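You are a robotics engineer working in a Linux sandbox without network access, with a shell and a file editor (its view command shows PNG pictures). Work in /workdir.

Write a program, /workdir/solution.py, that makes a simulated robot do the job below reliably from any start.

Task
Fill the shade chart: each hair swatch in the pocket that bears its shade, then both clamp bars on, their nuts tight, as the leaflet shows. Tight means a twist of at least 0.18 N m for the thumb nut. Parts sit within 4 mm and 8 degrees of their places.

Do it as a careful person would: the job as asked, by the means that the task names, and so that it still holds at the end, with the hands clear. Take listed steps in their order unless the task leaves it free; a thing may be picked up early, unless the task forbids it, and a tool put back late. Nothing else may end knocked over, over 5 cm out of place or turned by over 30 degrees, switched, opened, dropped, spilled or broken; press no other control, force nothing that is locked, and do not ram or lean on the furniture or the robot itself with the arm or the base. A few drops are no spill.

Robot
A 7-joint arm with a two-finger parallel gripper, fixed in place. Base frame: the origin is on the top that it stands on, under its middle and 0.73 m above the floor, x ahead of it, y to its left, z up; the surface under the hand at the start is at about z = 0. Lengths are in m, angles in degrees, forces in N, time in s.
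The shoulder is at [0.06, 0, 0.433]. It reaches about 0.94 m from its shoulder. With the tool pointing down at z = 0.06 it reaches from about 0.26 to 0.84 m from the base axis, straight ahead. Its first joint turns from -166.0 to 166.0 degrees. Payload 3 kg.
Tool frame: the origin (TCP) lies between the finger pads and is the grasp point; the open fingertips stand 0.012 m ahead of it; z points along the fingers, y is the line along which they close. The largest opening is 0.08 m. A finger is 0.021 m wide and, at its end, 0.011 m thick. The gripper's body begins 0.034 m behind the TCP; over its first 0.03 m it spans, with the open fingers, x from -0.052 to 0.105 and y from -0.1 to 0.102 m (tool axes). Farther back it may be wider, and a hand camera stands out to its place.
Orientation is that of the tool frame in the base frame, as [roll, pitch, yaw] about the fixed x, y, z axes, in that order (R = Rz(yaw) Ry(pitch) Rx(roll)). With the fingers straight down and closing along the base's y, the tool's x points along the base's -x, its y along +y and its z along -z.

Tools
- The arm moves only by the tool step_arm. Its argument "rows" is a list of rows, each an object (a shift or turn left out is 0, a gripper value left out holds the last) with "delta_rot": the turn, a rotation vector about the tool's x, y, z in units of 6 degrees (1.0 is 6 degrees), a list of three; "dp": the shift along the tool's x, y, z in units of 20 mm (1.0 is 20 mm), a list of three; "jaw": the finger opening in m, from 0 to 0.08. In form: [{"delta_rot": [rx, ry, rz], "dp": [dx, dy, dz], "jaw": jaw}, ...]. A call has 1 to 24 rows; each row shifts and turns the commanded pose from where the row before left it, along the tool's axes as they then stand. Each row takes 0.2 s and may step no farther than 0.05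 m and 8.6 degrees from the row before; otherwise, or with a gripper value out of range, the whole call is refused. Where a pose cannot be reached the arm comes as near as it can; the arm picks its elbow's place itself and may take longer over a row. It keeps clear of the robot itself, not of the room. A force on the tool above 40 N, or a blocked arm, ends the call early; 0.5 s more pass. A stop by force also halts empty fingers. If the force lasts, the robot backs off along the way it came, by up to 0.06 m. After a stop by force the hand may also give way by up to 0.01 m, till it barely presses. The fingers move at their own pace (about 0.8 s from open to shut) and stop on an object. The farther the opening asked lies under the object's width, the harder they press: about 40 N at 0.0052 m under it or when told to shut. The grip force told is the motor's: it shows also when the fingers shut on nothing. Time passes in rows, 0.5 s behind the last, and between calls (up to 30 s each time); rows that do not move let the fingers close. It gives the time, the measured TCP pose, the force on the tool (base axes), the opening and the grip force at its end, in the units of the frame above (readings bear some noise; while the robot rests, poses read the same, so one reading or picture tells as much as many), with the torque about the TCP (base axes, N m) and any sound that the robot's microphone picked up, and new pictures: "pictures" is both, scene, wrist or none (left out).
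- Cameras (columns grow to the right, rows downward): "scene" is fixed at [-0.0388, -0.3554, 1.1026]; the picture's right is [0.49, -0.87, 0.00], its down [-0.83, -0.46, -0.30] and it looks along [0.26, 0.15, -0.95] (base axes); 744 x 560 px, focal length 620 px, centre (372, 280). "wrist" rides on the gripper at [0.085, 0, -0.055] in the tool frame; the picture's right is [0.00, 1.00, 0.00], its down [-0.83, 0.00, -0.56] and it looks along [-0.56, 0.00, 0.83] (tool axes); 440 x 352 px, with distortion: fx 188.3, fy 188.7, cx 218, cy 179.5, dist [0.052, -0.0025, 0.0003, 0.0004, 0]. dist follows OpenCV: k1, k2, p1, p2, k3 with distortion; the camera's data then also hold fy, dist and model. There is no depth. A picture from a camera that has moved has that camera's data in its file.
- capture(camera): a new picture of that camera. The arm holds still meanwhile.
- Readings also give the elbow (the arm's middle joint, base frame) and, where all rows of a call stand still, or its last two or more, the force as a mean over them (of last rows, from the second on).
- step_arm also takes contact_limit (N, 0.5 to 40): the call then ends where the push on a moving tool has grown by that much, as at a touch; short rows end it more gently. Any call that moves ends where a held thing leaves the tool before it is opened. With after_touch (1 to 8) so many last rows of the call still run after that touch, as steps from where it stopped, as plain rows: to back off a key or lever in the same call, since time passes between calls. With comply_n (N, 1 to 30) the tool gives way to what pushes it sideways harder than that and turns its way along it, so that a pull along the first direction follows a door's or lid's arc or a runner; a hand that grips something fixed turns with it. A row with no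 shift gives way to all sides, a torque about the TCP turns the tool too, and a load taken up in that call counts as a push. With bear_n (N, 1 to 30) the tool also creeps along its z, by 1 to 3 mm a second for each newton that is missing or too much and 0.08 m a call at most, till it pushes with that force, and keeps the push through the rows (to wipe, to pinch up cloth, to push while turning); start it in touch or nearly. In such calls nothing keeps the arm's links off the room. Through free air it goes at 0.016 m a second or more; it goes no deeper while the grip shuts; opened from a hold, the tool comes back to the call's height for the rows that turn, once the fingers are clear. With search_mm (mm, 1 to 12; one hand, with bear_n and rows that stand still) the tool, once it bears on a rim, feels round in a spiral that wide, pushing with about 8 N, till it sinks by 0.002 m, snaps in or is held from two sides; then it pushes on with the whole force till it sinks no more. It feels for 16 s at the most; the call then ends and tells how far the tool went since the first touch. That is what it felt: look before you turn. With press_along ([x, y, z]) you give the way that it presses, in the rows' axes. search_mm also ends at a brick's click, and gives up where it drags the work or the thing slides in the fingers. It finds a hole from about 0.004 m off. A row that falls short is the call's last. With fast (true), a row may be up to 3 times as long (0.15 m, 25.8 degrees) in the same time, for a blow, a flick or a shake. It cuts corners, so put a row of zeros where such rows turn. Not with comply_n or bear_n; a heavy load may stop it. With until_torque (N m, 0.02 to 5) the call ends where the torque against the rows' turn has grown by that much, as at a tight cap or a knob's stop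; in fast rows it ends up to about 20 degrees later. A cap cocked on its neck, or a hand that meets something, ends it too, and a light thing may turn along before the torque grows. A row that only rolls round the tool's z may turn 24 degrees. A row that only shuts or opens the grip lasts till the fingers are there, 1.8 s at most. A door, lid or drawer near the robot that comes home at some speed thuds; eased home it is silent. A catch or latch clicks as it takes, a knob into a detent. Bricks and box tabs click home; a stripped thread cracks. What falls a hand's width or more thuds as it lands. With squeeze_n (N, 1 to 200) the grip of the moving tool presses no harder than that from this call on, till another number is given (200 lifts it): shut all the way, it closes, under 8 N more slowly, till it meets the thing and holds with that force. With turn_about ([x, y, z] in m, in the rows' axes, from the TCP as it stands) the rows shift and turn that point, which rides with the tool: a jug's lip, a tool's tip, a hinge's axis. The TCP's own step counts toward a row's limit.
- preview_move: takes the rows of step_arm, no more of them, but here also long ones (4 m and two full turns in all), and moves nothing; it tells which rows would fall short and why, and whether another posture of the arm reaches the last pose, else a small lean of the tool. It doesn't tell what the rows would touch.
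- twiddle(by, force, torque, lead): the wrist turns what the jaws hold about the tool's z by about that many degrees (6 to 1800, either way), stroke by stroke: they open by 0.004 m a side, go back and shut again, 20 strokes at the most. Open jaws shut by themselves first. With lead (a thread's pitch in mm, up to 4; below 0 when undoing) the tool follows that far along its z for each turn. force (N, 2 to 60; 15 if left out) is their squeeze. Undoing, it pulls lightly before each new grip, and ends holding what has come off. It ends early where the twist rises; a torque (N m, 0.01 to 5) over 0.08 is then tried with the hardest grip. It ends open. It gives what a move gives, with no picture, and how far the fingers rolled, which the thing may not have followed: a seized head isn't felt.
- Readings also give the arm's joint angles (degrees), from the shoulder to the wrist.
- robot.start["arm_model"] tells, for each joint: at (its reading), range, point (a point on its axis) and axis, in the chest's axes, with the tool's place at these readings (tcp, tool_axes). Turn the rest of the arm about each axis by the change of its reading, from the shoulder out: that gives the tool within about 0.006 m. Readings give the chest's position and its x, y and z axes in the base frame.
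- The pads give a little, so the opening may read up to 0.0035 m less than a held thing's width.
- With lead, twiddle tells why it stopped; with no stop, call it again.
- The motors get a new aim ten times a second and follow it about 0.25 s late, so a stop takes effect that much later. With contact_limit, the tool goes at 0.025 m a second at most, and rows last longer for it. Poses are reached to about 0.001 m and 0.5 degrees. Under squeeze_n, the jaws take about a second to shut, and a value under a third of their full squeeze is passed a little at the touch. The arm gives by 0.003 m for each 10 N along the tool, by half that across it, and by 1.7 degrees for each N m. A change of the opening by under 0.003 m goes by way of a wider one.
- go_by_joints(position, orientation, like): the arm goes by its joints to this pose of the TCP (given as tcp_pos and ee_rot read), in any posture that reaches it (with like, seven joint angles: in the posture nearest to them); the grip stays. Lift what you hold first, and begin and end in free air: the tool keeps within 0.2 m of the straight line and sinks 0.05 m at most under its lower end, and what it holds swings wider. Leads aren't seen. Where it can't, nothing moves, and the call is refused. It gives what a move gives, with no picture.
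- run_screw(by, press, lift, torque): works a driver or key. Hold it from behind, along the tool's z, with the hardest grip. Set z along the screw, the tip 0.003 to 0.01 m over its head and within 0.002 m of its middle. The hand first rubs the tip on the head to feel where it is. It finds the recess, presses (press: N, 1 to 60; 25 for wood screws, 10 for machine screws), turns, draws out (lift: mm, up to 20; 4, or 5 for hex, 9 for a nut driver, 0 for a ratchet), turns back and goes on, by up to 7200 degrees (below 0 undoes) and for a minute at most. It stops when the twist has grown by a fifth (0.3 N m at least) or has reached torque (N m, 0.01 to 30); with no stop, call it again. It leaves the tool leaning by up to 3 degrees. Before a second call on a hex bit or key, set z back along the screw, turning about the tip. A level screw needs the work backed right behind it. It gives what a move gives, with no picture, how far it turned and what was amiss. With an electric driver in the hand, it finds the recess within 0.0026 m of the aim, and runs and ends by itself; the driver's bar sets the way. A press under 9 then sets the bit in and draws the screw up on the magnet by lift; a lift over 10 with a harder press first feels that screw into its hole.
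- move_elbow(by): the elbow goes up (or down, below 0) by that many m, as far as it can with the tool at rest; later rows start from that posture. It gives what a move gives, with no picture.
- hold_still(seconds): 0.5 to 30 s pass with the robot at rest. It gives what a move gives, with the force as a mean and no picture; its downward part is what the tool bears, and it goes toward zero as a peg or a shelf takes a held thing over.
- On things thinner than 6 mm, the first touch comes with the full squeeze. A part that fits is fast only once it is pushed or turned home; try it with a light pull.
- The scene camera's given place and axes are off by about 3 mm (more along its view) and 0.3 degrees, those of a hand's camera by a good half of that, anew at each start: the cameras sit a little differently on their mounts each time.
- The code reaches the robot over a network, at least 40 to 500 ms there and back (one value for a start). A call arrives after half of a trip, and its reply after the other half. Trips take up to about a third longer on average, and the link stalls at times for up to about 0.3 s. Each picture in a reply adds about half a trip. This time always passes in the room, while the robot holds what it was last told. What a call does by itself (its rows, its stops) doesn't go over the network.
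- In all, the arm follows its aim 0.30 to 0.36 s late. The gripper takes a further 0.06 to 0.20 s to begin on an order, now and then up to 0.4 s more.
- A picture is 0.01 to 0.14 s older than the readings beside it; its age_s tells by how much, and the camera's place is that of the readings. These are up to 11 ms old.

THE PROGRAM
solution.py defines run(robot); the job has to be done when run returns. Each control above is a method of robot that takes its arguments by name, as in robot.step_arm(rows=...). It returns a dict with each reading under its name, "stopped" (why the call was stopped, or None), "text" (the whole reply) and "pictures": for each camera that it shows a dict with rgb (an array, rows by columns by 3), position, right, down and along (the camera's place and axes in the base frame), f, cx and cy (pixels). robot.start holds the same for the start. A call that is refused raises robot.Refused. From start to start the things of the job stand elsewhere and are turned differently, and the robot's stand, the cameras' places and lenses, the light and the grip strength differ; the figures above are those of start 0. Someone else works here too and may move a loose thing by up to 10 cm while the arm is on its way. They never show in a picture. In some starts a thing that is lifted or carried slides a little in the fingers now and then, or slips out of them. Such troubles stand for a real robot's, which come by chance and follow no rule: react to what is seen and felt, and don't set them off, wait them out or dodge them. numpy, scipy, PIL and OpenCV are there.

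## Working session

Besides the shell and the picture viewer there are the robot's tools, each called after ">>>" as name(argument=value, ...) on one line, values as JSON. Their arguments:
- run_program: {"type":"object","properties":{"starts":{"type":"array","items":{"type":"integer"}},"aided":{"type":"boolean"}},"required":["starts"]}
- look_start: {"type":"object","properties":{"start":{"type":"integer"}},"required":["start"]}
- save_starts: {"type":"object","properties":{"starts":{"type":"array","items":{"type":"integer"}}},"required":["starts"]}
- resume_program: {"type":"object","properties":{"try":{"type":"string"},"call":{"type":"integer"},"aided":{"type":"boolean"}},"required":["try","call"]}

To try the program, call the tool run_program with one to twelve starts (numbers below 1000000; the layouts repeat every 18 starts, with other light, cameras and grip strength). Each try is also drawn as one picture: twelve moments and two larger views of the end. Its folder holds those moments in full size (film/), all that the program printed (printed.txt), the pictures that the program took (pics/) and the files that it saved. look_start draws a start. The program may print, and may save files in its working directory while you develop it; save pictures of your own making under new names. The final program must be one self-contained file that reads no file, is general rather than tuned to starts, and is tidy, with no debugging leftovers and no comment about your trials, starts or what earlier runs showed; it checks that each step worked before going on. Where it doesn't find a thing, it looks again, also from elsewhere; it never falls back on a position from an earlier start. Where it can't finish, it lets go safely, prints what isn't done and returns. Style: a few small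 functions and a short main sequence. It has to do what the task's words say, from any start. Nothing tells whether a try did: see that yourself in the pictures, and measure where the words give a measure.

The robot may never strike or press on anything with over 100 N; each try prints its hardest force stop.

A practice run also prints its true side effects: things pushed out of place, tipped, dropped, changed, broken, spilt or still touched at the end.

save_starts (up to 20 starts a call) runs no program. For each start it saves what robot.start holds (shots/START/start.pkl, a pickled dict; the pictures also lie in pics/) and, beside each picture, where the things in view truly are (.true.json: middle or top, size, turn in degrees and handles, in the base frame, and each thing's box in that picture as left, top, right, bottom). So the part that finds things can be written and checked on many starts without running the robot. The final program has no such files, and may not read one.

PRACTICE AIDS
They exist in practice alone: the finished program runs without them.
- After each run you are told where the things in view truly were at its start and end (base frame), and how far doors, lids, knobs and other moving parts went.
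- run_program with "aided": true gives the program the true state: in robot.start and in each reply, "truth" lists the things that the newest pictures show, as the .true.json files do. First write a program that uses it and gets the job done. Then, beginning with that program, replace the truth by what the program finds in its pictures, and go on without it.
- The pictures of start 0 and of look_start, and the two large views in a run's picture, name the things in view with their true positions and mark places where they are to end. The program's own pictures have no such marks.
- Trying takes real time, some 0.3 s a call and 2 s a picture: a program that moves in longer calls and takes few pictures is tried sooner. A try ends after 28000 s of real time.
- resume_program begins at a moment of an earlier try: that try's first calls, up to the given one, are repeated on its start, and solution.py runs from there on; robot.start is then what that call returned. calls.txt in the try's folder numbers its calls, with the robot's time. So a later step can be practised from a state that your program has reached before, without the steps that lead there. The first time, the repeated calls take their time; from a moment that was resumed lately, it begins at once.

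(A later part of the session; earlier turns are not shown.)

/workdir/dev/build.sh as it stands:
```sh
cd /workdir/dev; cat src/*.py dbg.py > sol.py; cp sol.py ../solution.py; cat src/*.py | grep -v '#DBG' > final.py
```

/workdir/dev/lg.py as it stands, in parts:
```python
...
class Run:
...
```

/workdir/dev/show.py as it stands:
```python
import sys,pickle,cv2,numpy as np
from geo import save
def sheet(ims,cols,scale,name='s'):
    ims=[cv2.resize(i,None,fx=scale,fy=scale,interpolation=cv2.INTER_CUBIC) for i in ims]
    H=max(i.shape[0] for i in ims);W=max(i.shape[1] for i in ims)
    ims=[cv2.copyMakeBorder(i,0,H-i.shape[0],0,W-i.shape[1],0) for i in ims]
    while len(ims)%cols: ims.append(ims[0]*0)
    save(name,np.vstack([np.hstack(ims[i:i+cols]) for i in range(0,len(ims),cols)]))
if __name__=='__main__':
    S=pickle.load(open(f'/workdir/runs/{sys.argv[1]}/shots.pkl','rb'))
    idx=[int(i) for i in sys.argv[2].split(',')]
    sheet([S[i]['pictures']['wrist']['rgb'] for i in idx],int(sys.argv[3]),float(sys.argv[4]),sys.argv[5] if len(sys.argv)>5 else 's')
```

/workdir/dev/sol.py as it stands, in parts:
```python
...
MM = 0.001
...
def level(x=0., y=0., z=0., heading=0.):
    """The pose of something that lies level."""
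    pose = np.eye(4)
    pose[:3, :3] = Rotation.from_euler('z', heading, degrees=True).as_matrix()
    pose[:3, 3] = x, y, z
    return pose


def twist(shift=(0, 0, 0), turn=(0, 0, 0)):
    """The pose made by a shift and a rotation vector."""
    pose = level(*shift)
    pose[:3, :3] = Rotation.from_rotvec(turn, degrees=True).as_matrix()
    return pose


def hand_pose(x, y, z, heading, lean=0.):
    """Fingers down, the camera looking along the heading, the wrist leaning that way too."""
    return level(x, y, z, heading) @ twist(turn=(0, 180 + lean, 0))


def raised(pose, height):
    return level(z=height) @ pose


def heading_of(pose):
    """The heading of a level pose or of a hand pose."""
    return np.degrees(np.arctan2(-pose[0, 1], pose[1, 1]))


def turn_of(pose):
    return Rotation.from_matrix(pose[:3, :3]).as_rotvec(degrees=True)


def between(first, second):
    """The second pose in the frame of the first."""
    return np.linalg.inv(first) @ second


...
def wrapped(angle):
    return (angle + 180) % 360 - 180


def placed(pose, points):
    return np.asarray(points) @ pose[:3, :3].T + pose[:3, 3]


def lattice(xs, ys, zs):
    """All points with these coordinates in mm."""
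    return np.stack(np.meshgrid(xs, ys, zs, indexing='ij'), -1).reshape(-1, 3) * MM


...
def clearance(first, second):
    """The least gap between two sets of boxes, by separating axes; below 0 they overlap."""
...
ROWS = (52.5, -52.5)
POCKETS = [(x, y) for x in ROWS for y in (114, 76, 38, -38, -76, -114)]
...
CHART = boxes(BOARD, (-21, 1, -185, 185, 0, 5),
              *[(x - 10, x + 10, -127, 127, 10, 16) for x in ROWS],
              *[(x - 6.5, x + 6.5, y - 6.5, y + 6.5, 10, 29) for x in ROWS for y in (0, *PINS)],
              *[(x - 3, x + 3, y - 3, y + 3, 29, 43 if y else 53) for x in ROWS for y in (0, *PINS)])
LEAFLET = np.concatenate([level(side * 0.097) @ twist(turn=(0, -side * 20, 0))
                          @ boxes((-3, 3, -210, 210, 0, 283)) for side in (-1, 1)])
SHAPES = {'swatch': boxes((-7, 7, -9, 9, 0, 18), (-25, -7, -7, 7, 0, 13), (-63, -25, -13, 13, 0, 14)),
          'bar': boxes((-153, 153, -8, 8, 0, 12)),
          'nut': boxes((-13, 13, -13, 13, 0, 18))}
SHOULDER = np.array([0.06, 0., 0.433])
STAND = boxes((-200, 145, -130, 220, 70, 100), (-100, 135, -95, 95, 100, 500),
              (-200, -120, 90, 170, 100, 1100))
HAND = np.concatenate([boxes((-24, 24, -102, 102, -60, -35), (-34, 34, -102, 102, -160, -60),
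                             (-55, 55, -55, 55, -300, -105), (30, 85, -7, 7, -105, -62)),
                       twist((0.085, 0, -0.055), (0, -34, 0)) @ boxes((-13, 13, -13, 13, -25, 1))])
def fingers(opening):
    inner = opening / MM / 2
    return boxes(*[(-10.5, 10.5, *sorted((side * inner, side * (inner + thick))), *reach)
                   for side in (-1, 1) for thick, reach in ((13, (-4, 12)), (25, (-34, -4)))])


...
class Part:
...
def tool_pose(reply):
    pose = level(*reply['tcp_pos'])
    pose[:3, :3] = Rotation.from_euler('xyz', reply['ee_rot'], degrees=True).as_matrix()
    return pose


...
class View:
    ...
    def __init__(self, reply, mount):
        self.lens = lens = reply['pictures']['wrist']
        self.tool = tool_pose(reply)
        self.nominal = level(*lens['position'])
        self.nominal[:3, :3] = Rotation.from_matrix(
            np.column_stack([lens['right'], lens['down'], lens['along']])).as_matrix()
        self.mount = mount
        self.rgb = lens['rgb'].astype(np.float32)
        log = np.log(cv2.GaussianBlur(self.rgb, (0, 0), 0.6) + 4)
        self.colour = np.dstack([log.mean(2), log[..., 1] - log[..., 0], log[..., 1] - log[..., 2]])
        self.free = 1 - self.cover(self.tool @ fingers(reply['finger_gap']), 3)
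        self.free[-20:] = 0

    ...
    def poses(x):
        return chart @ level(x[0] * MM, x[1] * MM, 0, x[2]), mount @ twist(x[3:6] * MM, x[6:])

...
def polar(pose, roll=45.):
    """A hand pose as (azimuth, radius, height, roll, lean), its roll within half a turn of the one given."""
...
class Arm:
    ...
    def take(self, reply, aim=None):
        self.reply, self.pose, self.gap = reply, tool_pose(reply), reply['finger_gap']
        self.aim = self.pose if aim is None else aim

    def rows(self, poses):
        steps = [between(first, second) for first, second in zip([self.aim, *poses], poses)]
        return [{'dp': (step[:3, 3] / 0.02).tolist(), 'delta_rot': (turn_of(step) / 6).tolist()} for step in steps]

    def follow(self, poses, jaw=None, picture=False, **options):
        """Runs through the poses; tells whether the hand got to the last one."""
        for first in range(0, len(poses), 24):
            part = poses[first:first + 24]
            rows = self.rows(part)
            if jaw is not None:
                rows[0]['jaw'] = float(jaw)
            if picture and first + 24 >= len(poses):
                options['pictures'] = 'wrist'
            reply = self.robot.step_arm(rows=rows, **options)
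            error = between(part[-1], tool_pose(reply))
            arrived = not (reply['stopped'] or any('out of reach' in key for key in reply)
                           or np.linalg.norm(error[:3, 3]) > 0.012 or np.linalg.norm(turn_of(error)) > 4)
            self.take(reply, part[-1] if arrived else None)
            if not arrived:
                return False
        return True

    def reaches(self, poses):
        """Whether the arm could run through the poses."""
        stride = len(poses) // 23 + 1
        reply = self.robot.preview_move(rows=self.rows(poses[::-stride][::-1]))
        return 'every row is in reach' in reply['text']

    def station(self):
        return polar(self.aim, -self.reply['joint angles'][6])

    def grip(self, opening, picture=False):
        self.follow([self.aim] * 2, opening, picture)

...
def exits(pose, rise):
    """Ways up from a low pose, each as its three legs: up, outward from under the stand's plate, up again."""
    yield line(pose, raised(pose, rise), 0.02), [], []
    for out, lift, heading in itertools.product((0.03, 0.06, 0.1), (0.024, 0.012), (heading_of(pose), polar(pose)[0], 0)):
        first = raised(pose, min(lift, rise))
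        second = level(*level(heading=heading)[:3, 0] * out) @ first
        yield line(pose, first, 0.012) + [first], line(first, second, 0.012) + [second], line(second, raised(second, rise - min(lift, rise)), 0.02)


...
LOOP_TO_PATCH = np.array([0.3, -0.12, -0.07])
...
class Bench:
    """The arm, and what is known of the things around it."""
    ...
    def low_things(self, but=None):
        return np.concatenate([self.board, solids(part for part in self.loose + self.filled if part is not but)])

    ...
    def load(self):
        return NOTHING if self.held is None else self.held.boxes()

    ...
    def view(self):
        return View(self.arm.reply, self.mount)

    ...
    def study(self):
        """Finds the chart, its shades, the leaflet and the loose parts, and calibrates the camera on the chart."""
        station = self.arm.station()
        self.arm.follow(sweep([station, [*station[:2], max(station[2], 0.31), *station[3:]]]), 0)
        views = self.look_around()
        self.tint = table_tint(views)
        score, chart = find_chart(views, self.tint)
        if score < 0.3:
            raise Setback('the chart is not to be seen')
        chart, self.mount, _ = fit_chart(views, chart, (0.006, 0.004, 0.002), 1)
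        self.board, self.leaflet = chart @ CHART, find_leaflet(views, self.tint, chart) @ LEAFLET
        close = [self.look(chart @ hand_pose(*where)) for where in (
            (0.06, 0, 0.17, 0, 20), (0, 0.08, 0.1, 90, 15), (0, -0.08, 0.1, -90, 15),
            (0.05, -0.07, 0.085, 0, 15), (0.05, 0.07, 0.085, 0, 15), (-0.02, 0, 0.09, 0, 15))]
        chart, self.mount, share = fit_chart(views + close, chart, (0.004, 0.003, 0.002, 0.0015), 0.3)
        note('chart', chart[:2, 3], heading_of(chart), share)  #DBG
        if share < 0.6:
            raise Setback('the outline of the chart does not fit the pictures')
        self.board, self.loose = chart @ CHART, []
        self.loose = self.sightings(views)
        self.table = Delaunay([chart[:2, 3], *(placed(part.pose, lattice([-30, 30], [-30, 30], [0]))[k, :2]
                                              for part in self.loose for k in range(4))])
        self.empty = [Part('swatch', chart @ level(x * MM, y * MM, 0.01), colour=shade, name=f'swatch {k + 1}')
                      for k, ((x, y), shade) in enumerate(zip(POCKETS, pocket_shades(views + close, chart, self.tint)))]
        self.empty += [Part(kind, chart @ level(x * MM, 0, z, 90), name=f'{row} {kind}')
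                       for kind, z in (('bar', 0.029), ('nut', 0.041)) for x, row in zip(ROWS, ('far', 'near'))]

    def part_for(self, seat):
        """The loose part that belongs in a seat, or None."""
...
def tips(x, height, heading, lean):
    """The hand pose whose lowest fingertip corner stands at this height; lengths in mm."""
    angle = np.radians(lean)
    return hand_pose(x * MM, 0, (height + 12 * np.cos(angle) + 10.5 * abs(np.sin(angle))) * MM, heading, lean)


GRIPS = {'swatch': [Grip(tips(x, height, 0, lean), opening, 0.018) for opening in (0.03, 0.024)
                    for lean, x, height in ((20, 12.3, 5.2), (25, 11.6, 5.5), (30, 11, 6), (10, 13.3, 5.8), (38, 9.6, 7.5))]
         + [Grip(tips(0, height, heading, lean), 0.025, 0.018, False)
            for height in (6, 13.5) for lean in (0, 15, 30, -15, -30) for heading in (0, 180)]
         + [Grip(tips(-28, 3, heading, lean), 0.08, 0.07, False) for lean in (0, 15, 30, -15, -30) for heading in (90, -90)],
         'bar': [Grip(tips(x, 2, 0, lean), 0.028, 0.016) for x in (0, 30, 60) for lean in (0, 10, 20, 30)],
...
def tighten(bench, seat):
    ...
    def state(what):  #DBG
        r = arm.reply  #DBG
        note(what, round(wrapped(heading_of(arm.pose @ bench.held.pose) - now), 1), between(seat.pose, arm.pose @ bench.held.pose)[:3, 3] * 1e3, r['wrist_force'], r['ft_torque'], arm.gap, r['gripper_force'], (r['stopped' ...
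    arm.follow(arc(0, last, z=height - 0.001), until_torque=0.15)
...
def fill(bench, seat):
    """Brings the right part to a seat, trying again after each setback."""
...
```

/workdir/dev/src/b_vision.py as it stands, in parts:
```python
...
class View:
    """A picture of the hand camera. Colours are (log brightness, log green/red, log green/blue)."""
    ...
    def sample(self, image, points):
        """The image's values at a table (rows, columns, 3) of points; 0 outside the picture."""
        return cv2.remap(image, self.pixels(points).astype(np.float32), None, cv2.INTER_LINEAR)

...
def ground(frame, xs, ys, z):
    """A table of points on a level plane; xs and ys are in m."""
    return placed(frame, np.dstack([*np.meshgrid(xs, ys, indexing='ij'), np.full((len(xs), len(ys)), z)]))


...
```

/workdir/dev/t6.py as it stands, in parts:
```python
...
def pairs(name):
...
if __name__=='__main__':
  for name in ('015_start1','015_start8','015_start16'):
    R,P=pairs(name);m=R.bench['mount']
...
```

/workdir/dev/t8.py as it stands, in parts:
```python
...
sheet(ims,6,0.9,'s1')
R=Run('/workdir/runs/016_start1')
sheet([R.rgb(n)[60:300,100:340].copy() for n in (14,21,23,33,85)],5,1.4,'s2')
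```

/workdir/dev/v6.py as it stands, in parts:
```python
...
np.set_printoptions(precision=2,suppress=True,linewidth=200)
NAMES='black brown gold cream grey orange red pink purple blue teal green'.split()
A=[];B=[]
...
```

```bash
cd /workdir/dev; python - <<'EOF'
import re
p='src/c_motion.py';s=open(p).read()
old=s[s.index("    def rows(self, poses):"):s.index("    def reaches(self, poses):")]
new='''    def rows(self, poses):
        """The rows through the poses, in steps that the robot takes without rounding, and where they end."""
        aim, rows = self.aim, []
        for pose in poses:
            step = between(aim, pose)
            shift, turn = step[:3, 3].round(4), turn_of(step).round(2)
            aim = aim @ twist(shift, turn)
            rows.append({'dp': (shift / 0.02).tolist(), 'delta_rot': (turn / 6).tolist()})
        return rows, aim

    def follow(self, poses, jaw=None, picture=False, **options):
        """Runs through the poses; tells whether the hand got to the last one."""
        for first in range(0, len(poses), 24):
            rows, aim = self.rows(poses[first:first + 24])
            if jaw is not None:
                rows[0]['jaw'] = float(jaw)
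            if picture and first + 24 >= len(poses):
                options['pictures'] = 'wrist'
            reply = self.robot.step_arm(rows=rows, **options)
            error = between(aim, tool_pose(reply))
            arrived = not (reply['stopped'] or any('out of reach' in key for key in reply)
                           or np.linalg.norm(error[:3, 3]) > 0.012 or np.linalg.norm(turn_of(error)) > 4)
            self.take(reply, aim if arrived else None)
            if not arrived:
                return False
        return True

'''
s=s.replace(old,new).replace("rows=self.rows(poses[::-stride][::-1]))","rows=self.rows(poses[::-stride][::-1])[0])")
s=s.replace("(0.024, 0.012), (heading_of","(0.024, 0.012, 0), (heading_of")
open(p,'w').write(s)
EOF
sh build.sh
cat > fake.py <<'EOF'
"""kinematic stand-in for the robot: exercises the planning only"""
import sys,pickle,time,io,contextlib
import numpy as np, sol
from sol import *
L=pickle.load(open('/workdir/dev/layouts.pkl','rb'))
ORDER='black brown gold cream grey orange red pink purple blue teal green'.split()
class Fake:
    class Refused(Exception): pass
    def __init__(s):
        s.pose=hand_pose(.484,.035,.268,0);s.gap=.08;s.roll=0;s.n=0;s.rows=0;s.width=None;s.start=s.reply()
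    def reply(s,stopped=None):
        return {'tcp_pos':s.pose[:3,3].tolist(),'ee_rot':Rotation.from_matrix(s.pose[:3,:3]).as_euler('xyz',degrees=True).tolist(),'finger_gap':s.gap,'stopped':stopped,'text':'','joint angles':[0]*6+[-s.roll],'wrist_force':[0,0,0],'ft_torque':[0,0,0],'gripper_force':0,'clock':0}
    def step_arm(s,rows,**k):
        s.n+=1;s.rows+=len(rows);assert 1<=len(rows)<=24
        for r in rows:
            d,w=np.array(r.get('dp',[0,0,0]))*.02,np.array(r.get('delta_rot',[0,0,0]))*6;f=3 if k.get('fast') else 1
            assert np.linalg.norm(d)<=.05*f and np.linalg.norm(w)<=8.6*f,(d,w)
            s.pose=s.pose@twist(d,w);s.roll=polar(s.pose,s.roll)[3]
            if 'jaw' in r: s.gap=r['jaw'] if r['jaw'] or not s.width else s.width-.001
        return s.reply()
    def preview_move(s,rows): return {'text':'every row is in reach'}
def layout(i,turn=0,shift=(0,0),seed=None):
    chart,lf,parts=L[i];G=level(*shift,0,turn)
    return G@chart,G@lf,[(k,n,G@p) for k,n,p in parts]
def setup(lay):
    chart,lf,parts=lay;robot=Fake();bench=Bench(robot)
    bench.board,bench.leaflet,bench.chart=chart@CHART,lf@LEAFLET,chart
    bench.loose=[Part(k,p,1,np.array([0,ORDER.index(n),0.])+LOOP_TO_PATCH if n else None,n) for k,n,p in parts]
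    bench.table=Delaunay([chart[:2,3],*(placed(part.pose,lattice([-30,30],[-30,30],[0]))[k,:2] for part in bench.loose for k in range(4))])
    bench.empty=[Part('swatch',chart@level(x*MM,y*MM,.01),colour=np.array([0,k,0.]),name=f'swatch {k+1}') for k,(x,y) in enumerate(POCKETS)]
    bench.empty+=[Part(kind,chart@level(x*MM,0,z,90),name=f'{row} {kind}') for kind,z in (('bar',.029),('nut',.041)) for x,row in zip(ROWS,('far','near'))]
    return robot,bench
EOF
cat > h1.py <<'EOF'
from fake import *
sol.View=lambda *a:type('V',(),{'colour':None})();sol.slide=lambda *a:0.;sol.refit_bar=lambda *a:None
Bench.sightings=lambda s,v,b=None:[Part(p.kind,p.pose,1,p.colour,p.name) for p in s.loose]
Bench.look_around=lambda s:[]
_pick=sol.pick
def pick(bench,part,grip,pose):
    bench.arm.robot.width=grip.width;ev.append(f'{part.kind[0]}{GRIPS[part.kind].index(grip)}');return _pick(bench,part,grip,pose)
sol.pick=pick;sol.tighten=lambda *a:None
for i in map(int,sys.argv[1:]):
    robot,bench=setup(layout(i));ev=[];t=time.time()
    for seat in list(bench.empty):
        out=io.StringIO()
        try:
            with contextlib.redirect_stdout(out): fill(bench,seat)
        except Setback as e:
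            ev.append('FAIL['+out.getvalue().split('\n')[0]+']');bench.held=None
            p=bench.part_for(seat)
            if p: bench.loose.remove(p)
            bench.empty.remove(seat);bench.filled.append(seat)
        else:
            if out.getvalue(): ev.append('['+out.getvalue().strip()+']')
        ev.append('|')
    print(i,' '.join(ev),robot.rows,round(time.time()-t),flush=True)
EOF
(python h1.py 0 1 2 3 4 5 6 7 8 > h_a.txt 2>&1 & python h1.py 9 10 11 12 13 14 15 16 17 > h_b.txt 2>&1; wait); cat h_a.txt h_b.txt | cut -c1-400
```

```text
0 s0 | FAIL[swatch 2: there is no room for the fingers] | s0 | s20 s0 | s0 | s0 | s0 | s21 s0 | s1 | s0 | s0 | s0 | b9 | b10 b7 [near bar: there is no room to come and go] | n0 | n0 | 1362 9
1 s21 s0 | s26 s0 | s0 | s0 | s0 | s0 | s0 | s20 s0 | s0 | s0 | s0 | s0 | b1 | b10 b7 [near bar: there is no room to come and go] | n0 | FAIL[near nut: there is no room to get there] | 1392 10
2 s22 s0 | s20 s0 | s0 | s0 | s0 | s0 | s0 | s10 s0 | s0 | s0 | s4 | s0 | b0 | b10 b10 b10 b10 b10 b10 b10 b10 FAIL[near bar: there is no room to come and go] | n0 | n0 | 1605 10
3 s10 s0 | s10 s0 | s0 | s23 s0 | s0 | s0 | s0 | s0 | s0 | s0 | s0 | s0 | b0 | b7 | n0 | n0 | 1440 9
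4 s10 s0 | s20 s0 | s0 | s33 s0 | s0 | s10 s0 | s0 | s0 | s0 | s0 | s0 | s0 | b1 | b10 b10 b10 b10 b10 b10 b10 b10 FAIL[near bar: there is no room to come and go] | n0 | n0 | 1746 12
5 s20 s0 | s0 | s0 | s30 s0 | s0 | s5 | s0 | s20 s0 | s0 | s0 | s0 | s0 | b0 | b10 b10 b10 b10 b10 b10 b10 b10 FAIL[near bar: there is no room to come and go] | n0 | n0 | 1646 11
6 s25 s0 | s0 | s0 | s0 | s0 | s0 | s0 | s0 | s0 | s0 | s0 | s0 | b9 | b9 b7 [near bar: there is no room to come and go] | n0 | n0 | 1332 7
7 s0 | s0 | s0 | s20 s0 | s0 | s0 | s0 | s0 | s0 | s0 | s0 | s0 | b9 | b10 b6 b6 b6 b6 b6 b6 b6 FAIL[near bar: there is no room to come and go] | n0 | n0 | 1524 9
8 s15 s0 | s0 | s31 s0 | s10 s0 | s0 | s0 | s0 | s23 s0 | s20 s0 | s0 | s0 | s0 | b0 | b9 b7 [near bar: there is no room to come and go] | n0 | n0 n0 n0 n0 n0 n0 n0 n0 FAIL[near nut: there is no room to get there] | 1661 14
9 s0 | s16 s0 | s0 | s22 s0 | s0 | s3 | s0 | s22 s0 | s0 | s0 | s0 | s0 | b9 | b9 b7 [near bar: there is no room to come and go] | n0 | n0 n0 [near nut: there is no room to get there] | 1501 8
10 s20 s0 | s0 | s21 s0 | s4 s0 | s0 | s0 | s0 | s0 | s2 | s0 | s31 s0 | s0 | b0 | b10 b7 [near bar: there is no room to come and go] | n0 | n0 | 1557 7
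11 s30 s0 | s30 s0 | s0 | s0 | s0 | s0 | s0 | s0 | s30 s0 | s0 | s0 | s0 | b4 | b9 b7 [near bar: there is no room to come and go] | n0 | n0 | 1419 6
12 s0 | s10 s0 | s0 | s0 | s0 | s0 | s0 | s21 s0 | s0 | s0 | s0 | s0 | b0 | b10 b7 [near bar: there is no room to come and go] | n0 | n0 | 1360 6
13 s30 s0 | s10 s0 | s0 | s20 s0 | s0 | s0 | s0 | s0 | s0 | s0 | s0 | s0 | b0 | b9 b7 [near bar: there is no room to come and go] | n0 | n0 | 1444 8
14 s10 s0 | s8 | s0 | s0 | s2 | s0 | s0 | s0 | s0 | s0 | s0 | s0 | b3 | b9 b7 [near bar: there is no room to come and go] | n0 | n0 | 1259 6
15 s20 s0 | s20 s0 | s0 | s34 s0 | s0 | s0 | s0 | s9 | s0 | s0 | s0 | s0 | b0 | b10 b10 b10 b10 b10 b10 b10 b10 FAIL[near bar: there is no room to come and go] | n0 n0 n0 n0 n0 n0 n0 n0 FAIL[far nut: there is no room to get there] | n0 | 1677 17
16 s21 s0 | s10 s0 | s34 s0 | s7 | s0 | s0 | s2 | s34 s2 | s0 | s0 | s0 | s0 | b0 | b9 | n0 | n0 | 1512 8
17 s23 FAIL[swatch 1: there is no room to set it down] | s32 FAIL[swatch 2: there is no room to set it down] | s0 | s0 | s0 | s0 | s0 | s9 | s0 | s0 | s2 | s0 | b0 | b10 b10 b10 b10 b10 b10 b10 b10 FAIL[near bar: there is no room to come and go] | n0 | n0 | 1423 10
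```

```bash
cd /workdir/dev; cat > h2.py <<'EOF'
from fake import *
def parts_slack(bench,pose,opening,load):
    x,y,z=placed(np.linalg.inv(pose),SHOULDER);whole=pose@np.concatenate([HAND,fingers(opening),load]);low=bench.low_things()
    return np.array([np.hypot(np.hypot(x,y)-.088,z+.207)-.216,(153-abs(polar(pose)[3]-45))*MM,clearance(whole,STAND)-.009,clearance(whole,bench.leaflet)-.015,clearance(whole,low)-.002,clearance(pose@HAND,low)-.002])*1e3
if __name__=='__main__':
  for i in (0,8,16):
    robot,bench=setup(layout(i));bench.loose=[];bench.filled=bench.empty[:13];seat=bench.empty[13]
    for x in (0,30,60,90):
      for lean in (0,10,20,30,40):
        g=tips(x,2,0,lean);load=np.linalg.inv(g)@SHAPES['bar']
        for turn in (0,180):
            goal=seat.pose@level(heading=turn)@g
            a,b=parts_slack(bench,goal,.021,load),parts_slack(bench,raised(goal,.03),.016,load)
            if min(a[:4].min(),b[:4].min())>-3: print(i,x,lean,turn,a[:4].round(),b[:4].round(),polar(goal)[3].round())
    seat=bench.empty[15];bench.filled=bench.empty[:15]
    for lean in (0,10,20,30):
        g=tips(0,3.5,0,lean);load=np.linalg.inv(g)@SHAPES['nut']
        print(i,'nut',lean,[(int(r),int(parts_slack(bench,seat.pose@level(heading=r-90)@g,.034,load)[:4].min()),int(parts_slack(bench,raised(seat.pose@level(heading=r-90)@g,.029),.034,load)[:4].min())) for r in range(-90,91,15)])
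EOF
python h2.py
```

```text
0 0 40 0 [ 25.  96.   3. 136.] [  3.  96.   7. 146.] 102.0
0 30 40 0 [ 32. 104.   9. 136.] [ 10. 104.  12. 146.] 94.0
0 60 30 0 [ 22. 112.  13. 138.] [  0. 112.  17. 148.] 86.0
0 60 40 0 [ 41. 112.  14. 136.] [ 21. 112.  18. 146.] 86.0
0 90 20 180 [ 53.  51.   3. 141.] [ 35.  51.  11. 151.] -57.0
0 90 30 0 [ 31. 120.  18. 138.] [ 11. 120.  23. 148.] 78.0
0 90 30 180 [ 76.  51.  11. 139.] [ 60.  51.  17. 150.] -57.0
0 90 40 0 [ 54. 120.  20. 135.] [ 34. 120.  23. 146.] 78.0
0 90 40 180 [105.  51.  18. 137.] [ 90.  51.  23. 147.] -57.0
0 nut 0 [(-90, -5, -27), (-75, -5, -27), (-60, -5, -27), (-45, -5, -27), (-30, -5, -27), (-15, -5, -27), (0, -5, -27), (15, -5, -27), (30, -5, -27), (45, -5, -27), (60, -5, -27), (75, -5, -27), (90, -5, -27)]
0 nut 10 [(-90, -3, -23), (-75, 0, -19), (-60, 0, -15), (-45, 6, -12), (-30, 8, -10), (-15, 9, -9), (0, 8, -10), (15, 7, -11), (30, 5, -14), (45, 2, -18), (60, -1, -22), (75, -4, -26), (90, -6, -29)]
0 nut 20 [(-90, -4, -13), (-75, 0, -3), (-60, 3, 4), (-45, 12, 11), (-30, 32, 16), (-15, 34, 18), (0, 32, 17), (15, 30, 13), (30, 24, 7), (45, 17, 0), (60, 9, -10), (75, 1, -19), (90, -5, -27)]
0 nut 30 [(-90, -8, -1), (-75, 1, 5), (-60, 5, 16), (-45, 17, 31), (-30, 42, 43), (-15, 46, 52), (0, 45, 50), (15, 46, 46), (30, 45, 36), (45, 40, 24), (60, 23, 9), (75, 9, -6), (90, 1, -20)]
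8 0 40 0 [ 37. 115.   3. 132.] [ 16. 115.   7. 142.] 83.0
8 30 30 0 [ 27. 123.   7. 134.] [  6. 123.  12. 144.] 75.0
8 30 40 0 [ 50. 123.   8. 132.] [ 31. 123.  12. 142.] 75.0
8 60 20 0 [ 21. 131.  11. 136.] [  0. 131.  17. 146.] 67.0
8 60 30 0 [ 40. 131.  12. 134.] [ 21. 131.  17. 144.] 67.0
8 60 40 0 [ 66. 131.  14. 132.] [ 48. 131.  17. 142.] 67.0
8 90 10 0 [ 20. 138.  14. 137.] [ -2. 138.  17. 147.] 60.0
8 90 20 0 [ 34. 138.  17. 136.] [ 15. 138.  21. 146.] 60.0
8 90 30 0 [ 56. 138.  18. 134.] [ 38. 138.  22. 144.] 60.0
8 90 40 0 [ 84. 138.  19. 131.] [ 67. 138.  23. 142.] 60.0
8 nut 0 [(-90, -14, -38), (-75, -14, -38), (-60, -14, -38), (-45, -14, -38), (-30, -14, -38), (-15, -14, -38), (0, -14, -38), (15, -14, -38), (30, -14, -38), (45, -14, -38), (60, -14, -38), (75, -14, -38), (90, -14, -38)]
8 nut 10 [(-90, -15, -39), (-75, -13, -35), (-60, -10, -32), (-45, -7, -28), (-30, -5, -25), (-15, -3, -23), (0, -2, -22), (15, -2, -22), (30, -3, -23), (45, -5, -26), (60, -7, -29), (75, -10, -32), (90, -13, -36)]
8 nut 20 [(-90, -12, -35), (-75, -6, -27), (-60, 1, -18), (-45, 8, -10), (-30, 14, -3), (-15, 19, 1), (0, 21, 4), (15, 21, 4), (30, 18, 1), (45, 13, -4), (60, 7, -11), (75, 0, -19), (90, -7, -28)]
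8 nut 30 [(-90, -8, -26), (-75, 0, -12), (-60, 5, 2), (-45, 16, 15), (-30, 34, 26), (-15, 46, 34), (0, 45, 38), (15, 45, 38), (30, 45, 33), (45, 41, 25), (60, 22, 14), (75, 9, 0), (90, 1, -13)]
16 0 30 180 [ 24.  18.  -0. 138.] [  3.  18.   5. 148.] -90.0
16 0 40 180 [ 42.  18.   4. 136.] [ 22.  18.   5. 146.] -90.0
16 30 30 180 [ 33.  26.  17. 138.] [ 12.  26.   5. 148.] -82.0
16 30 40 180 [ 54.  26.  20. 136.] [ 34.  26.   5. 146.] -82.0
16 60 20 180 [ 27.  34.  20. 140.] [  6.  34.   5. 150.] -74.0
16 60 30 180 [ 44.  34.  20. 138.] [ 25.  34.   5. 148.] -74.0
16 60 40 180 [ 67.  34.  20. 136.] [ 49.  34.   5. 146.] -74.0
16 90 0 180 [ 20.  41.  20. 143.] [ -3.  41.   5. 153.] -67.0
16 90 10 180 [ 25.  41.  20. 142.] [  4.  41.   5. 152.] -67.0
16 90 20 180 [ 38.  41.  20. 140.] [ 18.  41.   5. 150.] -67.0
16 90 30 180 [ 57.  41.  20. 138.] [ 39.  41.   5. 148.] -67.0
16 90 40 180 [ 83.  41.  20. 136.] [ 66.  41.   5. 146.] -67.0
16 nut 0 [(-90, -11, -24), (-75, -2, -24), (-60, -4, -24), (-45, -5, -24), (-30, -5, -24), (-15, -10, -24), (0, -2, -24), (15, -8, -24), (30, -17, -24), (45, -17, -24), (60, -17, -24), (75, -17, -24), (90, -11, -24)]
16 nut 10 [(-90, -8, -23), (-75, 1, -19), (-60, 4, -15), (-45, 7, -11), (-30, 1, -8), (-15, 2, -7), (0, 9, -6), (15, -3, -7), (30, -14, -9), (45, -17, -12), (60, -18, -15), (75, -20, -20), (90, -16, -24)]
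16 nut 20 [(-90, -4, -17), (-75, 10, -8), (-60, 19, 1), (-45, 23, 9), (-30, 17, 16), (-15, 19, 19), (0, 18, 22), (15, 0, 20), (30, -10, 11), (45, -15, 4), (60, -19, 0), (75, -24, -9), (90, -20, -18)]
16 nut 30 [(-90, 0, -5), (-75, 17, 10), (-60, 39, 25), (-45, 33, 33), (-30, 36, 36), (-15, 37, 37), (0, 24, 35), (15, 5, 23), (30, -7, 10), (45, -14, -1), (60, -20, -1), (75, -27, -3), (90, -26, -9)]
```

```bash
cd /workdir/dev; cat > t9.py <<'EOF'
from t6 import *
from show import sheet
FACE={'swatch':(5.5,7.5,18),'bar':(7,6,12),'nut':(14,9,18)}
def face(view,kind,pose,margin=0):
    x,y,z=FACE[kind]
    return view.sample(view.colour[...,0].copy(),ground(pose,*(np.arange(-s-margin,s+margin+.1,.25)*MM for s in (x,y)),z*MM))
def match(t,view,kind,pose):
    s=cv2.matchTemplate(face(view,kind,pose,6),t,cv2.TM_CCOEFF_NORMED);i=np.unravel_index(s.argmax(),s.shape)
    return np.array(i)*.25-6,round(float(s.max()),2)
ims=[]
for name in ('015_start1','015_start8','015_start16'):
    R,P=pairs(name);m=R.bench['mount'];F=sorted(R.files);S={p['name']:p['pose'] for p in R.bench['filled']+R.bench['empty']}
    for seat,g,c,d in P:
        kind='swatch' if 'swatch' in seat else 'bar'
        v=View(R.reply(g),m);lean=polar(v.tool)[4];tx={20:12.3,25:11.6,30:11,10:13.3,38:9.6}[min((20,25,30,10,38),key=lambda x:abs(x-lean))] if kind=='swatch' else 0
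        ly=level(*v.tool[:2,3],0,heading_of(v.tool))@level(-tx*MM+float(d.split()[0])*MM)
        t=face(v,kind,ly);v2=View(R.reply(c),m);v3=View(R.reply([n for n in F if n>c][0]),m)
        sp=S[seat] if abs(wrapped(heading_of(S[seat])-heading_of(v2.tool)))<90 else S[seat]@level(heading=180)
        print(name[4:],seat[-3:],d.split()[0],'sd %.2f'%t.std(),match(t,v2,kind,v2.tool@between(v.tool,ly)),match(t,v3,kind,sp))
R=Run('/workdir/runs/016_start1');m=R.bench['mount'];v=View(R.reply(21),m);ly=level(*v.tool[:2,3],0,heading_of(v.tool))@level(.0009);v2=View(R.reply(23),m)
print(match(face(v,'nut',ly),v2,'nut',v2.tool@between(v.tool,ly)))
EOF
python t9.py | sed 's/array//g'
```

```text
start1 h 1 0.8 sd 0.47 (([-0.5,  0.5]), 0.98) (([ 0.25, -0.5 ]), 0.94)
start1 h 2 1.1 sd 0.34 (([1.  , 0.75]), 0.99) (([-0.75, -0.75]), 0.84)
start1 h 3 -0.9 sd 0.42 (([ 0.5 , -0.25]), 0.99) (([ 0.25, -1.25]), 0.94)
start1 h 4 0.1 sd 0.38 (([0.5, 0. ]), 0.97) (([ 0.25, -1.  ]), 0.87)
start1 h 5 -0.1 sd 0.43 (([-0.25,  0.  ]), 1.0) (([ 0.5 , -1.25]), 0.9)
start1 h 6 0.9 sd 0.36 (([-0.25,  0.25]), 0.99) (([ 1.  , -0.75]), 0.89)
start1 h 7 -0.1 sd 0.32 (([ 0.25, -0.25]), 0.98) (([ 0.5, -1.5]), 0.81)
start1 h 8 0.1 sd 0.25 (([-0.5 ,  0.25]), 0.97) (([ 0.5 , -0.75]), 0.86)
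start1 h 9 1.8 sd 0.22 (([-1.5, -6. ]), 0.49) (([-6., -6.]), 0.0)
start1 h 9 1.5 sd 0.20 (([-1.  ,  0.25]), 0.97) (([ 0., -1.]), 0.79)
start1  10 0.7 sd 0.25 (([0.25, 0.  ]), 0.96) (([ 0. , -1.5]), 0.77)
start1  11 -0.3 sd 0.24 (([0.25, 0.  ]), 0.96) (([-0.25, -1.  ]), 0.8)
start1  12 0.5 sd 0.28 (([-1.,  0.]), 0.98) (([ 0.25, -1.  ]), 0.89)
start1 bar -0.5 sd 0.31 (([-1.25,  0.75]), 0.88) (([-3.25, -1.25]), 0.53)
start8 h 1 -0.4 sd 0.38 (([ 0.75, -0.25]), 0.99) (([ 0.  , -0.75]), 0.91)
start8 h 2 -0.8 sd 0.29 (([0., 0.]), 0.99) (([-0.25, -0.5 ]), 0.92)
start8 h 3 0.1 sd 0.36 (([0.25, 0.  ]), 0.97) (([0.25, 0.  ]), 0.88)
start8 h 4 -0.8 sd 0.33 (([0.5, 0. ]), 0.97) (([0., 0.]), 0.85)
start8 h 5 0.4 sd 0.34 (([ 0.25, -0.25]), 0.98) (([ 0.5 , -0.75]), 0.9)
start8 h 6 1.1 sd 0.30 (([-0.5 ,  0.25]), 0.98) (([ 0.25, -0.5 ]), 0.82)
start8 h 7 2.3 sd 0.24 (([-3.25,  0.  ]), 0.92) (([-6., -6.]), 0.0)
start8 h 7 -1.4 sd 0.25 (([-0.5,  0.5]), 0.99) (([0., 0.]), 0.9)
start8 h 8 -0.2 sd 0.22 (([0.25, 1.  ]), 0.96) (([0.25, 0.75]), 0.86)
start8 h 9 0.4 sd 0.20 (([0.75, 0.  ]), 0.97) (([ 0.  , -0.75]), 0.79)
start8  10 2.8 sd 0.20 (([-2.5,  0. ]), 0.89) (([ 0.25, -0.75]), 0.8)
start8  11 -0.1 sd 0.19 (([ 0.75, -0.5 ]), 0.98) (([ 0.5 , -0.75]), 0.83)
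start8  12 -0.7 sd 0.22 (([-0.75,  0.25]), 0.98) (([0.5 , 0.25]), 0.91)
start8 bar 0.6 sd 0.19 (([-0.5 , -0.25]), 0.69) (([-6.  ,  3.75]), 0.3)
start16 h 1 -0.7 sd 0.35 (([1. , 0.5]), 0.98) (([ 0.25, -1.  ]), 0.89)
start16 h 2 -0.3 sd 0.27 (([0.25, 0.  ]), 0.96) (([ 0.25, -1.25]), 0.86)
start16 h 3 0.4 sd 0.32 (([0.25, 0.  ]), 0.89) (([ 0.5 , -1.25]), 0.86)
start16 h 4 -0.3 sd 0.06 (([ 0.75, -0.25]), 0.84) (([-1., -1.]), 0.84)
start16 h 5 -0.5 sd 0.31 (([-0.75,  0.  ]), 0.95) (([ 1.  , -1.25]), 0.9)
start16 h 6 -0.1 sd 0.25 (([-0.5,  0. ]), 0.95) (([ 1. , -0.5]), 0.89)
start16 h 7 -0.5 sd 0.27 (([0.5 , 0.25]), 0.94) (([ 0. , -1.5]), 0.59)
start16 h 8 1.0 sd 0.20 (([-0.25,  0.5 ]), 0.77) (([ 0.  , -0.25]), 0.76)
start16 h 9 -0.9 sd 0.16 (([0.25, 0.  ]), 0.98) (([ 0.5 , -1.25]), 0.8)
start16  10 0.9 sd 0.21 (([0.25, 0.25]), 0.97) (([ 0., -1.]), 0.6)
start16  11 -0.6 sd 0.16 (([-0.75,  0.  ]), 0.98) (([ 0.75, -1.  ]), 0.86)
start16  12 -1.0 sd 0.21 (([ 0.5 , -0.25]), 0.97) (([ 0.25, -0.5 ]), 0.78)
start16 bar -0.4 sd 0.27 (([-1.5, -1. ]), 0.92) (([-5.25,  0.5 ]), 0.46)
(([-2.  ,  0.75]), 0.6)
```

```bash
cd /workdir/dev; cat > t10.py <<'EOF'
from t6 import *
for name in ('015_start1','015_start8','015_start16'):
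    R,P=pairs(name);m=R.bench['mount']
    E=[]
    for n in R.files:
        r=R.by[n][3];l=r['pictures']['wrist'];N=level(*l['position']);N[:3,:3]=Rotation.from_matrix(np.column_stack([l['right'],l['down'],l['along']])).as_matrix()
        e=between(tool_pose(r),N);E.append([*e[:3,3]*1e3,*turn_of(e)])
    E=np.array(E);print(name,E.mean(0),E.std(0),'mount',m[:3,3]*1e3,turn_of(m))
    S={p['name']:p['pose'] for p in R.bench['filled']};h=heading_of(S['swatch 1']);rot=level(heading=h)[:3,:3]
    A=[];B=[]
    for l in open(R.dir+'/log.txt'):
        for w,X in (('lowered',A),('felt',B)):
            if '] '+w in l: X.append(np.array(l.split('[')[2].split(']')[0].split(),float)@rot)
    print(np.array(A).T,'\n',np.array(B).T)
print(l, R.by[list(R.files)[3]][3]['pictures']['wrist'])
EOF
python t10.py | sed 's/array//g'
```

```text
015_start1 [ 85.48   0.84 -55.23 -26.82 -26.81  87.08] [0.56 0.49 0.28 0.04 0.03 0.03] mount [-1.34  0.23  1.62] [-0.2   0.19  0.12]
[[-1.05  1.01  0.24  0.38  0.06 -0.48 -0.53  0.44 -0.4  -0.05 -0.13 -0.37 -0.49 -0.46]
 [-0.23 -0.14 -0.95 -0.75 -0.39  0.01 -0.31 -0.91 -0.07 -0.86 -0.88 -0.87 -0.04 -0.38]
 [ 5.8   6.2   1.6   4.8   4.4   5.9   4.8   3.8  12.2   6.    4.2   3.9   6.   -0.3 ]] 
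 [[ 0.97 -1.22 -0.14  0.36  1.85  0.49  2.87  4.64  1.32 -0.06  0.13  1.39]
 [-0.68 -1.26 -1.26 -1.45 -0.48 -1.45 -0.87 -2.1  -1.12 -1.27 -1.39 -1.42]
 [-0.2  -0.1   0.2  -0.3  -0.2   0.    1.    5.   -0.2  -0.2   0.   -0.1 ]]
015_start8 [ 84.81   0.54 -55.36 -26.76 -26.84  87.08] [0.42 0.44 0.21 0.04 0.04 0.03] mount [-0.68 -0.41 -1.14] [-0.2   0.04  0.04]
[[-0.24  0.04 -0.52 -0.1  -0.09  0.93  0.17 -1.77  1.15  0.15  0.51  0.3   0.46 -2.07]
 [-0.59 -0.19  0.24  0.13 -0.31 -0.67 -0.91  1.14  0.82 -0.21  0.91 -0.25  1.39  0.13]
 [ 4.1   0.1   4.5   4.8   4.4   4.2   7.9   6.1   6.1   3.9   9.7   1.3   5.9  23.7 ]] 
 [[-0.36  0.51  0.06  0.65  0.88  1.92  0.68  1.04 -0.07  1.27  1.57  0.46]
 [ 0.1  -0.38 -0.14  0.13  0.13 -0.49 -0.04  0.29 -0.65 -0.48 -0.23 -0.32]
 [ 0.2  -0.2  -0.6  -0.2   0.1   2.8   0.3  -0.2  -0.2   1.   -0.2  -0.6 ]]
015_start16 [ 85.19   1.02 -55.43 -26.78 -26.83  87.06] [0.67 0.51 0.3  0.04 0.04 0.03] mount [ 0.21 -0.25  2.63] [-0.07  0.09  0.12]
[[-0.67 -0.51  0.45  0.87  0.44  1.05  0.86 -0.52  0.7  -0.41  0.49 -0.59  0.64]
 [-0.86 -0.6  -0.71  0.41  0.13  0.29  0.51  0.25  0.54 -0.25 -1.13  0.38 -0.71]
 [ 4.3   4.    4.1   6.1   5.2   6.5   5.8   5.8   6.3   5.    4.1   5.9  22.2 ]] 
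 [[ 0.13  0.11  0.3   0.05  2.05  1.2   0.66  0.91  0.54  0.95  2.8   0.24  0.08]
 [-1.29 -1.63 -1.1  -0.6  -1.59 -0.9  -1.54 -0.5  -0.93 -0.58 -0.78 -1.41 -2.39]
 [-0.2   0.    0.1  -0.6  -0.3  -0.2   0.    0.1   0.6  -0.1  -0.5   0.1  -0.9 ]]
[ 449  844.9] END real 1271.6535 cpu 53.2463
 {'position': ([0.41, 0.1 , 0.4 ]), 'right': ([-0.27,  0.96, -0.  ]), 'down': ([0.95, 0.27, 0.16]), 'along': ([ 0.16,  0.04, -0.99]), 'f': 188.3, 'cx': 218.0, 'cy': 179.5, 'fy': 188.7, 'dist': ([ 0.05, -0.  ,  0.  ,  0.  ,  0.  ]), 'model': 'radial', 'age_s': 0.089}
```

```bash
cd /workdir/dev; cat > t11.py <<'EOF'
from t6 import *
def nominal(r):
    l=r['pictures']['wrist'];N=level(*l['position']);N[:3,:3]=Rotation.from_matrix(np.column_stack([l['right'],l['down'],l['along']])).as_matrix();return N
for name in ('015_start1','015_start8'):
    R=Run('/workdir/runs/'+name)
    CAM=np.mean([between(tool_pose(R.by[n][3]),nominal(R.by[n][3])) for n in R.files],0)
    aim=None;last=None
    for n,nm,k,r in R.log[:100]:
        if nm!='step_arm': continue
        P=tool_pose(r)
        if aim is not None and not r['stopped']:
            for row in k['rows']: aim=aim@twist((np.array(row.get('dp',[0,0,0]))*.02).round(4),(np.array(row.get('delta_rot',[0,0,0]))*6).round(2))
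        else: aim=P
        c=(nominal(r)@np.linalg.inv(CAM))[:3,3] if n in R.files else None
        if name=='015_start1' or n<30: print(n,len(k['rows']),'S' if r['stopped'] else ' ','tcp-aim',(P[:3,3]-aim[:3,3])*1e3,'' if c is None else ('cam-aim',(c-aim[:3,3])*1e3))
print(R.by[3][3]['pictures']['wrist']['position'].tolist(), R.by[3][3]['joint angles'])
EOF
python t11.py | sed 's/array//g'
```

```text
1 3   tcp-aim [0. 0. 0.] 
3 17   tcp-aim [ 0.24 -0.03 -0.51] ('cam-aim', ([-0.66,  0.84, -0.64]))
5 10   tcp-aim [-0.69  0.03 -0.15] ('cam-aim', ([-0.95,  0.46, -0.21]))
7 10   tcp-aim [-0.47  0.26 -0.29] ('cam-aim', ([-0.37,  0.21, -0.28]))
9 10   tcp-aim [-0.52  0.31  0.66] ('cam-aim', ([0.15, 0.65, 0.66]))
11 10   tcp-aim [-0.33  0.09  0.09] ('cam-aim', ([0.56, 0.7 , 0.4 ]))
13 10   tcp-aim [ 0.06  0.16 -0.42] ('cam-aim', ([ 0.87,  1.38, -0.31]))
15 23   tcp-aim [0.01 0.03 0.13] ('cam-aim', ([0.29, 0.36, 0.01]))
17 16   tcp-aim [ 0.06 -0.11  0.36] ('cam-aim', ([0.7 , 1.18, 0.38]))
19 24   tcp-aim [ 0.51 -0.68  0.28] 
20 3   tcp-aim [-0.07 -0.2  -0.04] ('cam-aim', ([-1.06,  0.52,  0.03]))
22 16   tcp-aim [-0.57  0.07 -0.21] ('cam-aim', ([-0.24,  0.31, -0.08]))
24 8   tcp-aim [ 0.29  0.67 -0.01] ('cam-aim', ([ 0.31,  1.06, -0.13]))
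26 7   tcp-aim [-0.25  0.09  0.09] ('cam-aim', ([-0.22,  0.29,  0.17]))
28 11   tcp-aim [ 0.36 -0.79  0.31] ('cam-aim', ([ 0.4 , -0.34,  0.6 ]))
30 24   tcp-aim [ 0.18 -0.55 -0.18] 
31 5   tcp-aim [-0.77 -0.1  -0.08] 
32 2   tcp-aim [-0.21 -0.13 -0.18] 
33 2   tcp-aim [ 0.43 -0.14 -0.28] 
34 2   tcp-aim [-0.34 -0.27 -0.38] 
35 4   tcp-aim [-0.11  0.14 -0.18] 
36 2   tcp-aim [-0.01  0.04 -0.28] ('cam-aim', ([-0.05,  2.26, -0.08]))
38 20   tcp-aim [ 0.39 -0.01  0.6 ] 
39 10 S tcp-aim [0. 0. 0.] 
40 2   tcp-aim [ 0.   0.  -0.1] 
42 24   tcp-aim [-0.53 -0.4  -0.15] 
43 6   tcp-aim [-0.57 -0.54 -0.3 ] ('cam-aim', ([ 0.44,  0.28, -0.32]))
45 8   tcp-aim [-0.19 -0.67  0.19] 
46 2   tcp-aim [-0.56 -0.25  0.14] 
47 2   tcp-aim [-0.16 -0.5   0.21] 
48 2   tcp-aim [ 0.23 -0.82  0.3 ] 
49 4   tcp-aim [-0.11 -0.44  0.04] 
50 2   tcp-aim [-0.21 -0.44  0.04] ('cam-aim', ([ 0.35,  0.01, -0.14]))
52 16   tcp-aim [-0.7  -0.61  1.02] ('cam-aim', ([-0.55, -0.37,  0.97]))
54 8   tcp-aim [-0.36 -0.83  0.15] 
55 2   tcp-aim [ 0.17 -0.69  0.54] 
56 2   tcp-aim [ 0.76 -0.67  0.9 ] 
57 2   tcp-aim [-0.34 -0.48  0.13] 
58 7 S tcp-aim [0. 0. 0.] 
59 4 S tcp-aim [0. 0. 0.] 
60 2   tcp-aim [ 0.  -0.1  0.1] 
62 8   tcp-aim [0.22 0.2  0.04] ('cam-aim', ([0.28, 0.37, 0.03]))
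64 14   tcp-aim [ 1.5  -0.86  0.01] ('cam-aim', ([ 1.78, -0.26, -0.02]))
66 19   tcp-aim [ 0.41 -0.73  0.35] 
67 2   tcp-aim [ 0.49  0.07 -0.15] 
68 2   tcp-aim [ 0.53 -0.51 -0.25] 
69 2   tcp-aim [ 0.57 -1.01 -0.45] 
70 4   tcp-aim [ 1.17 -0.01 -0.35] 
71 2   tcp-aim [ 1.07  0.09 -0.35] ('cam-aim', ([ 1.57,  1.9 , -0.43]))
73 21   tcp-aim [ 1.53 -0.22 -0.25] 
74 10 S tcp-aim [0. 0. 0.] 
75 2   tcp-aim [0.  0.1 0. ] 
77 20   tcp-aim [-0.82  0.05  0.3 ] ('cam-aim', ([-1.53,  0.88,  0.21]))
79 8   tcp-aim [-0.6  -0.42 -0.22] 
80 2   tcp-aim [-0.1  -0.45  0.69] 
81 2   tcp-aim [ 0.14 -0.03 -0.23] 
82 2   tcp-aim [ 0.25  0.34 -0.07] 
83 4   tcp-aim [-0.42  0.54 -0.33] 
84 2   tcp-aim [-0.52  0.54 -0.33] ('cam-aim', ([-1.3 ,  1.23, -0.28]))
86 22   tcp-aim [ 0.2   0.5  -0.35] ('cam-aim', ([ 0.27,  0.64, -0.27]))
88 8   tcp-aim [-0.67 -0.12 -0.64] 
89 2   tcp-aim [-0.04 -0.65 -1.07] 
90 2   tcp-aim [-0.21 -0.17 -0.23] 
91 2   tcp-aim [-0.35  0.16 -0.5 ] 
92 7 S tcp-aim [0. 0. 0.] 
93 4 S tcp-aim [0. 0. 0.] 
94 2   tcp-aim [0. 0. 0.] 
96 8   tcp-aim [-0.09 -0.1  -0.55] ('cam-aim', ([-0.06,  0.13, -0.49]))
98 13   tcp-aim [ 0.42 -0.06 -0.22] ('cam-aim', ([ 0.22,  0.39, -0.27]))
100 8   tcp-aim [-0.38 -0.97 -0.56] 
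1 3   tcp-aim [0. 0. 0.] 
3 15   tcp-aim [-1.43 -0.72 -1.12] ('cam-aim', ([-1.49,  0.15, -0.92]))
5 10   tcp-aim [-0.21 -0.37 -0.68] ('cam-aim', ([-0.35,  0.43, -0.54]))
7 10   tcp-aim [ 1.23 -2.39 -0.91] ('cam-aim', ([ 1.09, -2.3 , -0.72]))
9 10   tcp-aim [ 0.48 -1.84  1.25] ('cam-aim', ([ 0.76, -1.6 ,  1.56]))
11 10   tcp-aim [ 0.29  0.29 -0.3 ] ('cam-aim', ([ 0.91,  0.13, -0.32]))
13 10   tcp-aim [ 1.94 -1.03 -0.08] ('cam-aim', ([ 3.11, -0.6 , -0.08]))
15 21   tcp-aim [ 0.81  0.38 -1.39] ('cam-aim', ([ 0.73,  0.59, -1.37]))
17 16   tcp-aim [ 0.47 -0.92 -0.65] ('cam-aim', ([ 1.58, -0.98, -1.01]))
19 24   tcp-aim [ 0.69  1.06 -0.29] 
20 3   tcp-aim [ 0.9   0.55 -1.03] ('cam-aim', ([ 1.08,  1.71, -1.02]))
22 16   tcp-aim [ 1.12 -0.3  -1.27] ('cam-aim', ([ 1.07,  0.01, -1.26]))
24 8   tcp-aim [ 0.32 -0.89 -0.14] ('cam-aim', ([ 0.47, -0.79, -0.02]))
26 7   tcp-aim [ 0.09 -1.39 -2.02] ('cam-aim', ([ 0.35, -1.04, -2.01]))
28 20   tcp-aim [-0.78  0.29 -0.49] ('cam-aim', ([ 0.5 ,  1.05, -0.69]))
[0.1221, -0.3599, 0.3955] [-60.7, 2.6, -19.6, 132.1, 0.8, 70.3, -1.2]
```

```bash
cd /workdir/dev; cat > t11.py <<'EOF'
from t6 import *
def nominal(r):
    l=r['pictures']['wrist'];N=level(*l['position']);N[:3,:3]=Rotation.from_matrix(np.column_stack([l['right'],l['down'],l['along']])).as_matrix();return N
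for name in ('015_start0','015_start1','015_start8','015_start16','016_start1'):
    R=Run('/workdir/runs/'+name);A=[];y=[];A2=[]
    for n in R.files:
        r=R.by[n][3];P=tool_pose(r);A.append(np.hstack([P[:3,:3],np.eye(3)]));y.append(nominal(r)[:3,3]-P[:3,3])
        A2.append(np.hstack([A[-1],np.kron(np.eye(3),P[:3,3]-(.3,0,.1))]))
    for M in (A,A2):
        M=np.vstack(M);Y=np.concatenate(y);x=np.linalg.lstsq(M,Y,rcond=None)[0];print(name,x*1e3,((M@x-Y).reshape(-1,3)*1e3).std(0))
EOF
python t11.py | sed 's/array//g'
```

```text
015_start0 [ 85.15  -0.01 -55.26   0.3    1.06   0.06] [0.13 0.16 0.16]
015_start0 [ 85.28  -0.09 -55.69   0.26   1.15  -0.31  -0.01  -0.21   0.02   0.19  -0.19  -0.27  -0.04   0.04  -0.39] [0.13 0.16 0.15]
015_start1 [ 85.05   0.02 -54.92  -0.05   1.15   0.45] [0.15 0.16 0.13]
015_start1 [ 85.06   0.02 -54.97  -0.07   1.15   0.41   0.37  -0.1    0.42  -0.35  -0.06  -0.24   0.14   0.06   0.22] [0.14 0.15 0.13]
015_start8 [ 85.08   0.   -54.97   0.54   0.7    0.29] [0.16 0.15 0.15]
015_start8 [ 85.1   -0.   -54.98   0.54   0.7    0.27   0.1   -0.04  -0.07   0.06   0.05   0.17   0.26  -0.05   0.23] [0.16 0.15 0.14]
015_start16 [ 85.14  -0.03 -55.21  -0.51   1.25   0.2 ] [0.15 0.16 0.17]
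015_start16 [ 85.14  -0.03 -55.12  -0.49   1.25   0.29   0.06  -0.01   0.23   0.03   0.16  -0.    -0.06   0.03  -0.22] [0.15 0.16 0.17]
016_start1 [ 84.9    0.02 -54.6   -0.12   1.15   0.84] [0.11 0.1  0.19]
016_start1 [ 84.84  -0.01 -54.33  -0.14   1.21   1.12   0.36  -0.16   0.25  -0.2    0.15  -0.24  -0.16  -0.43  -0.15] [0.11 0.09 0.17]
```

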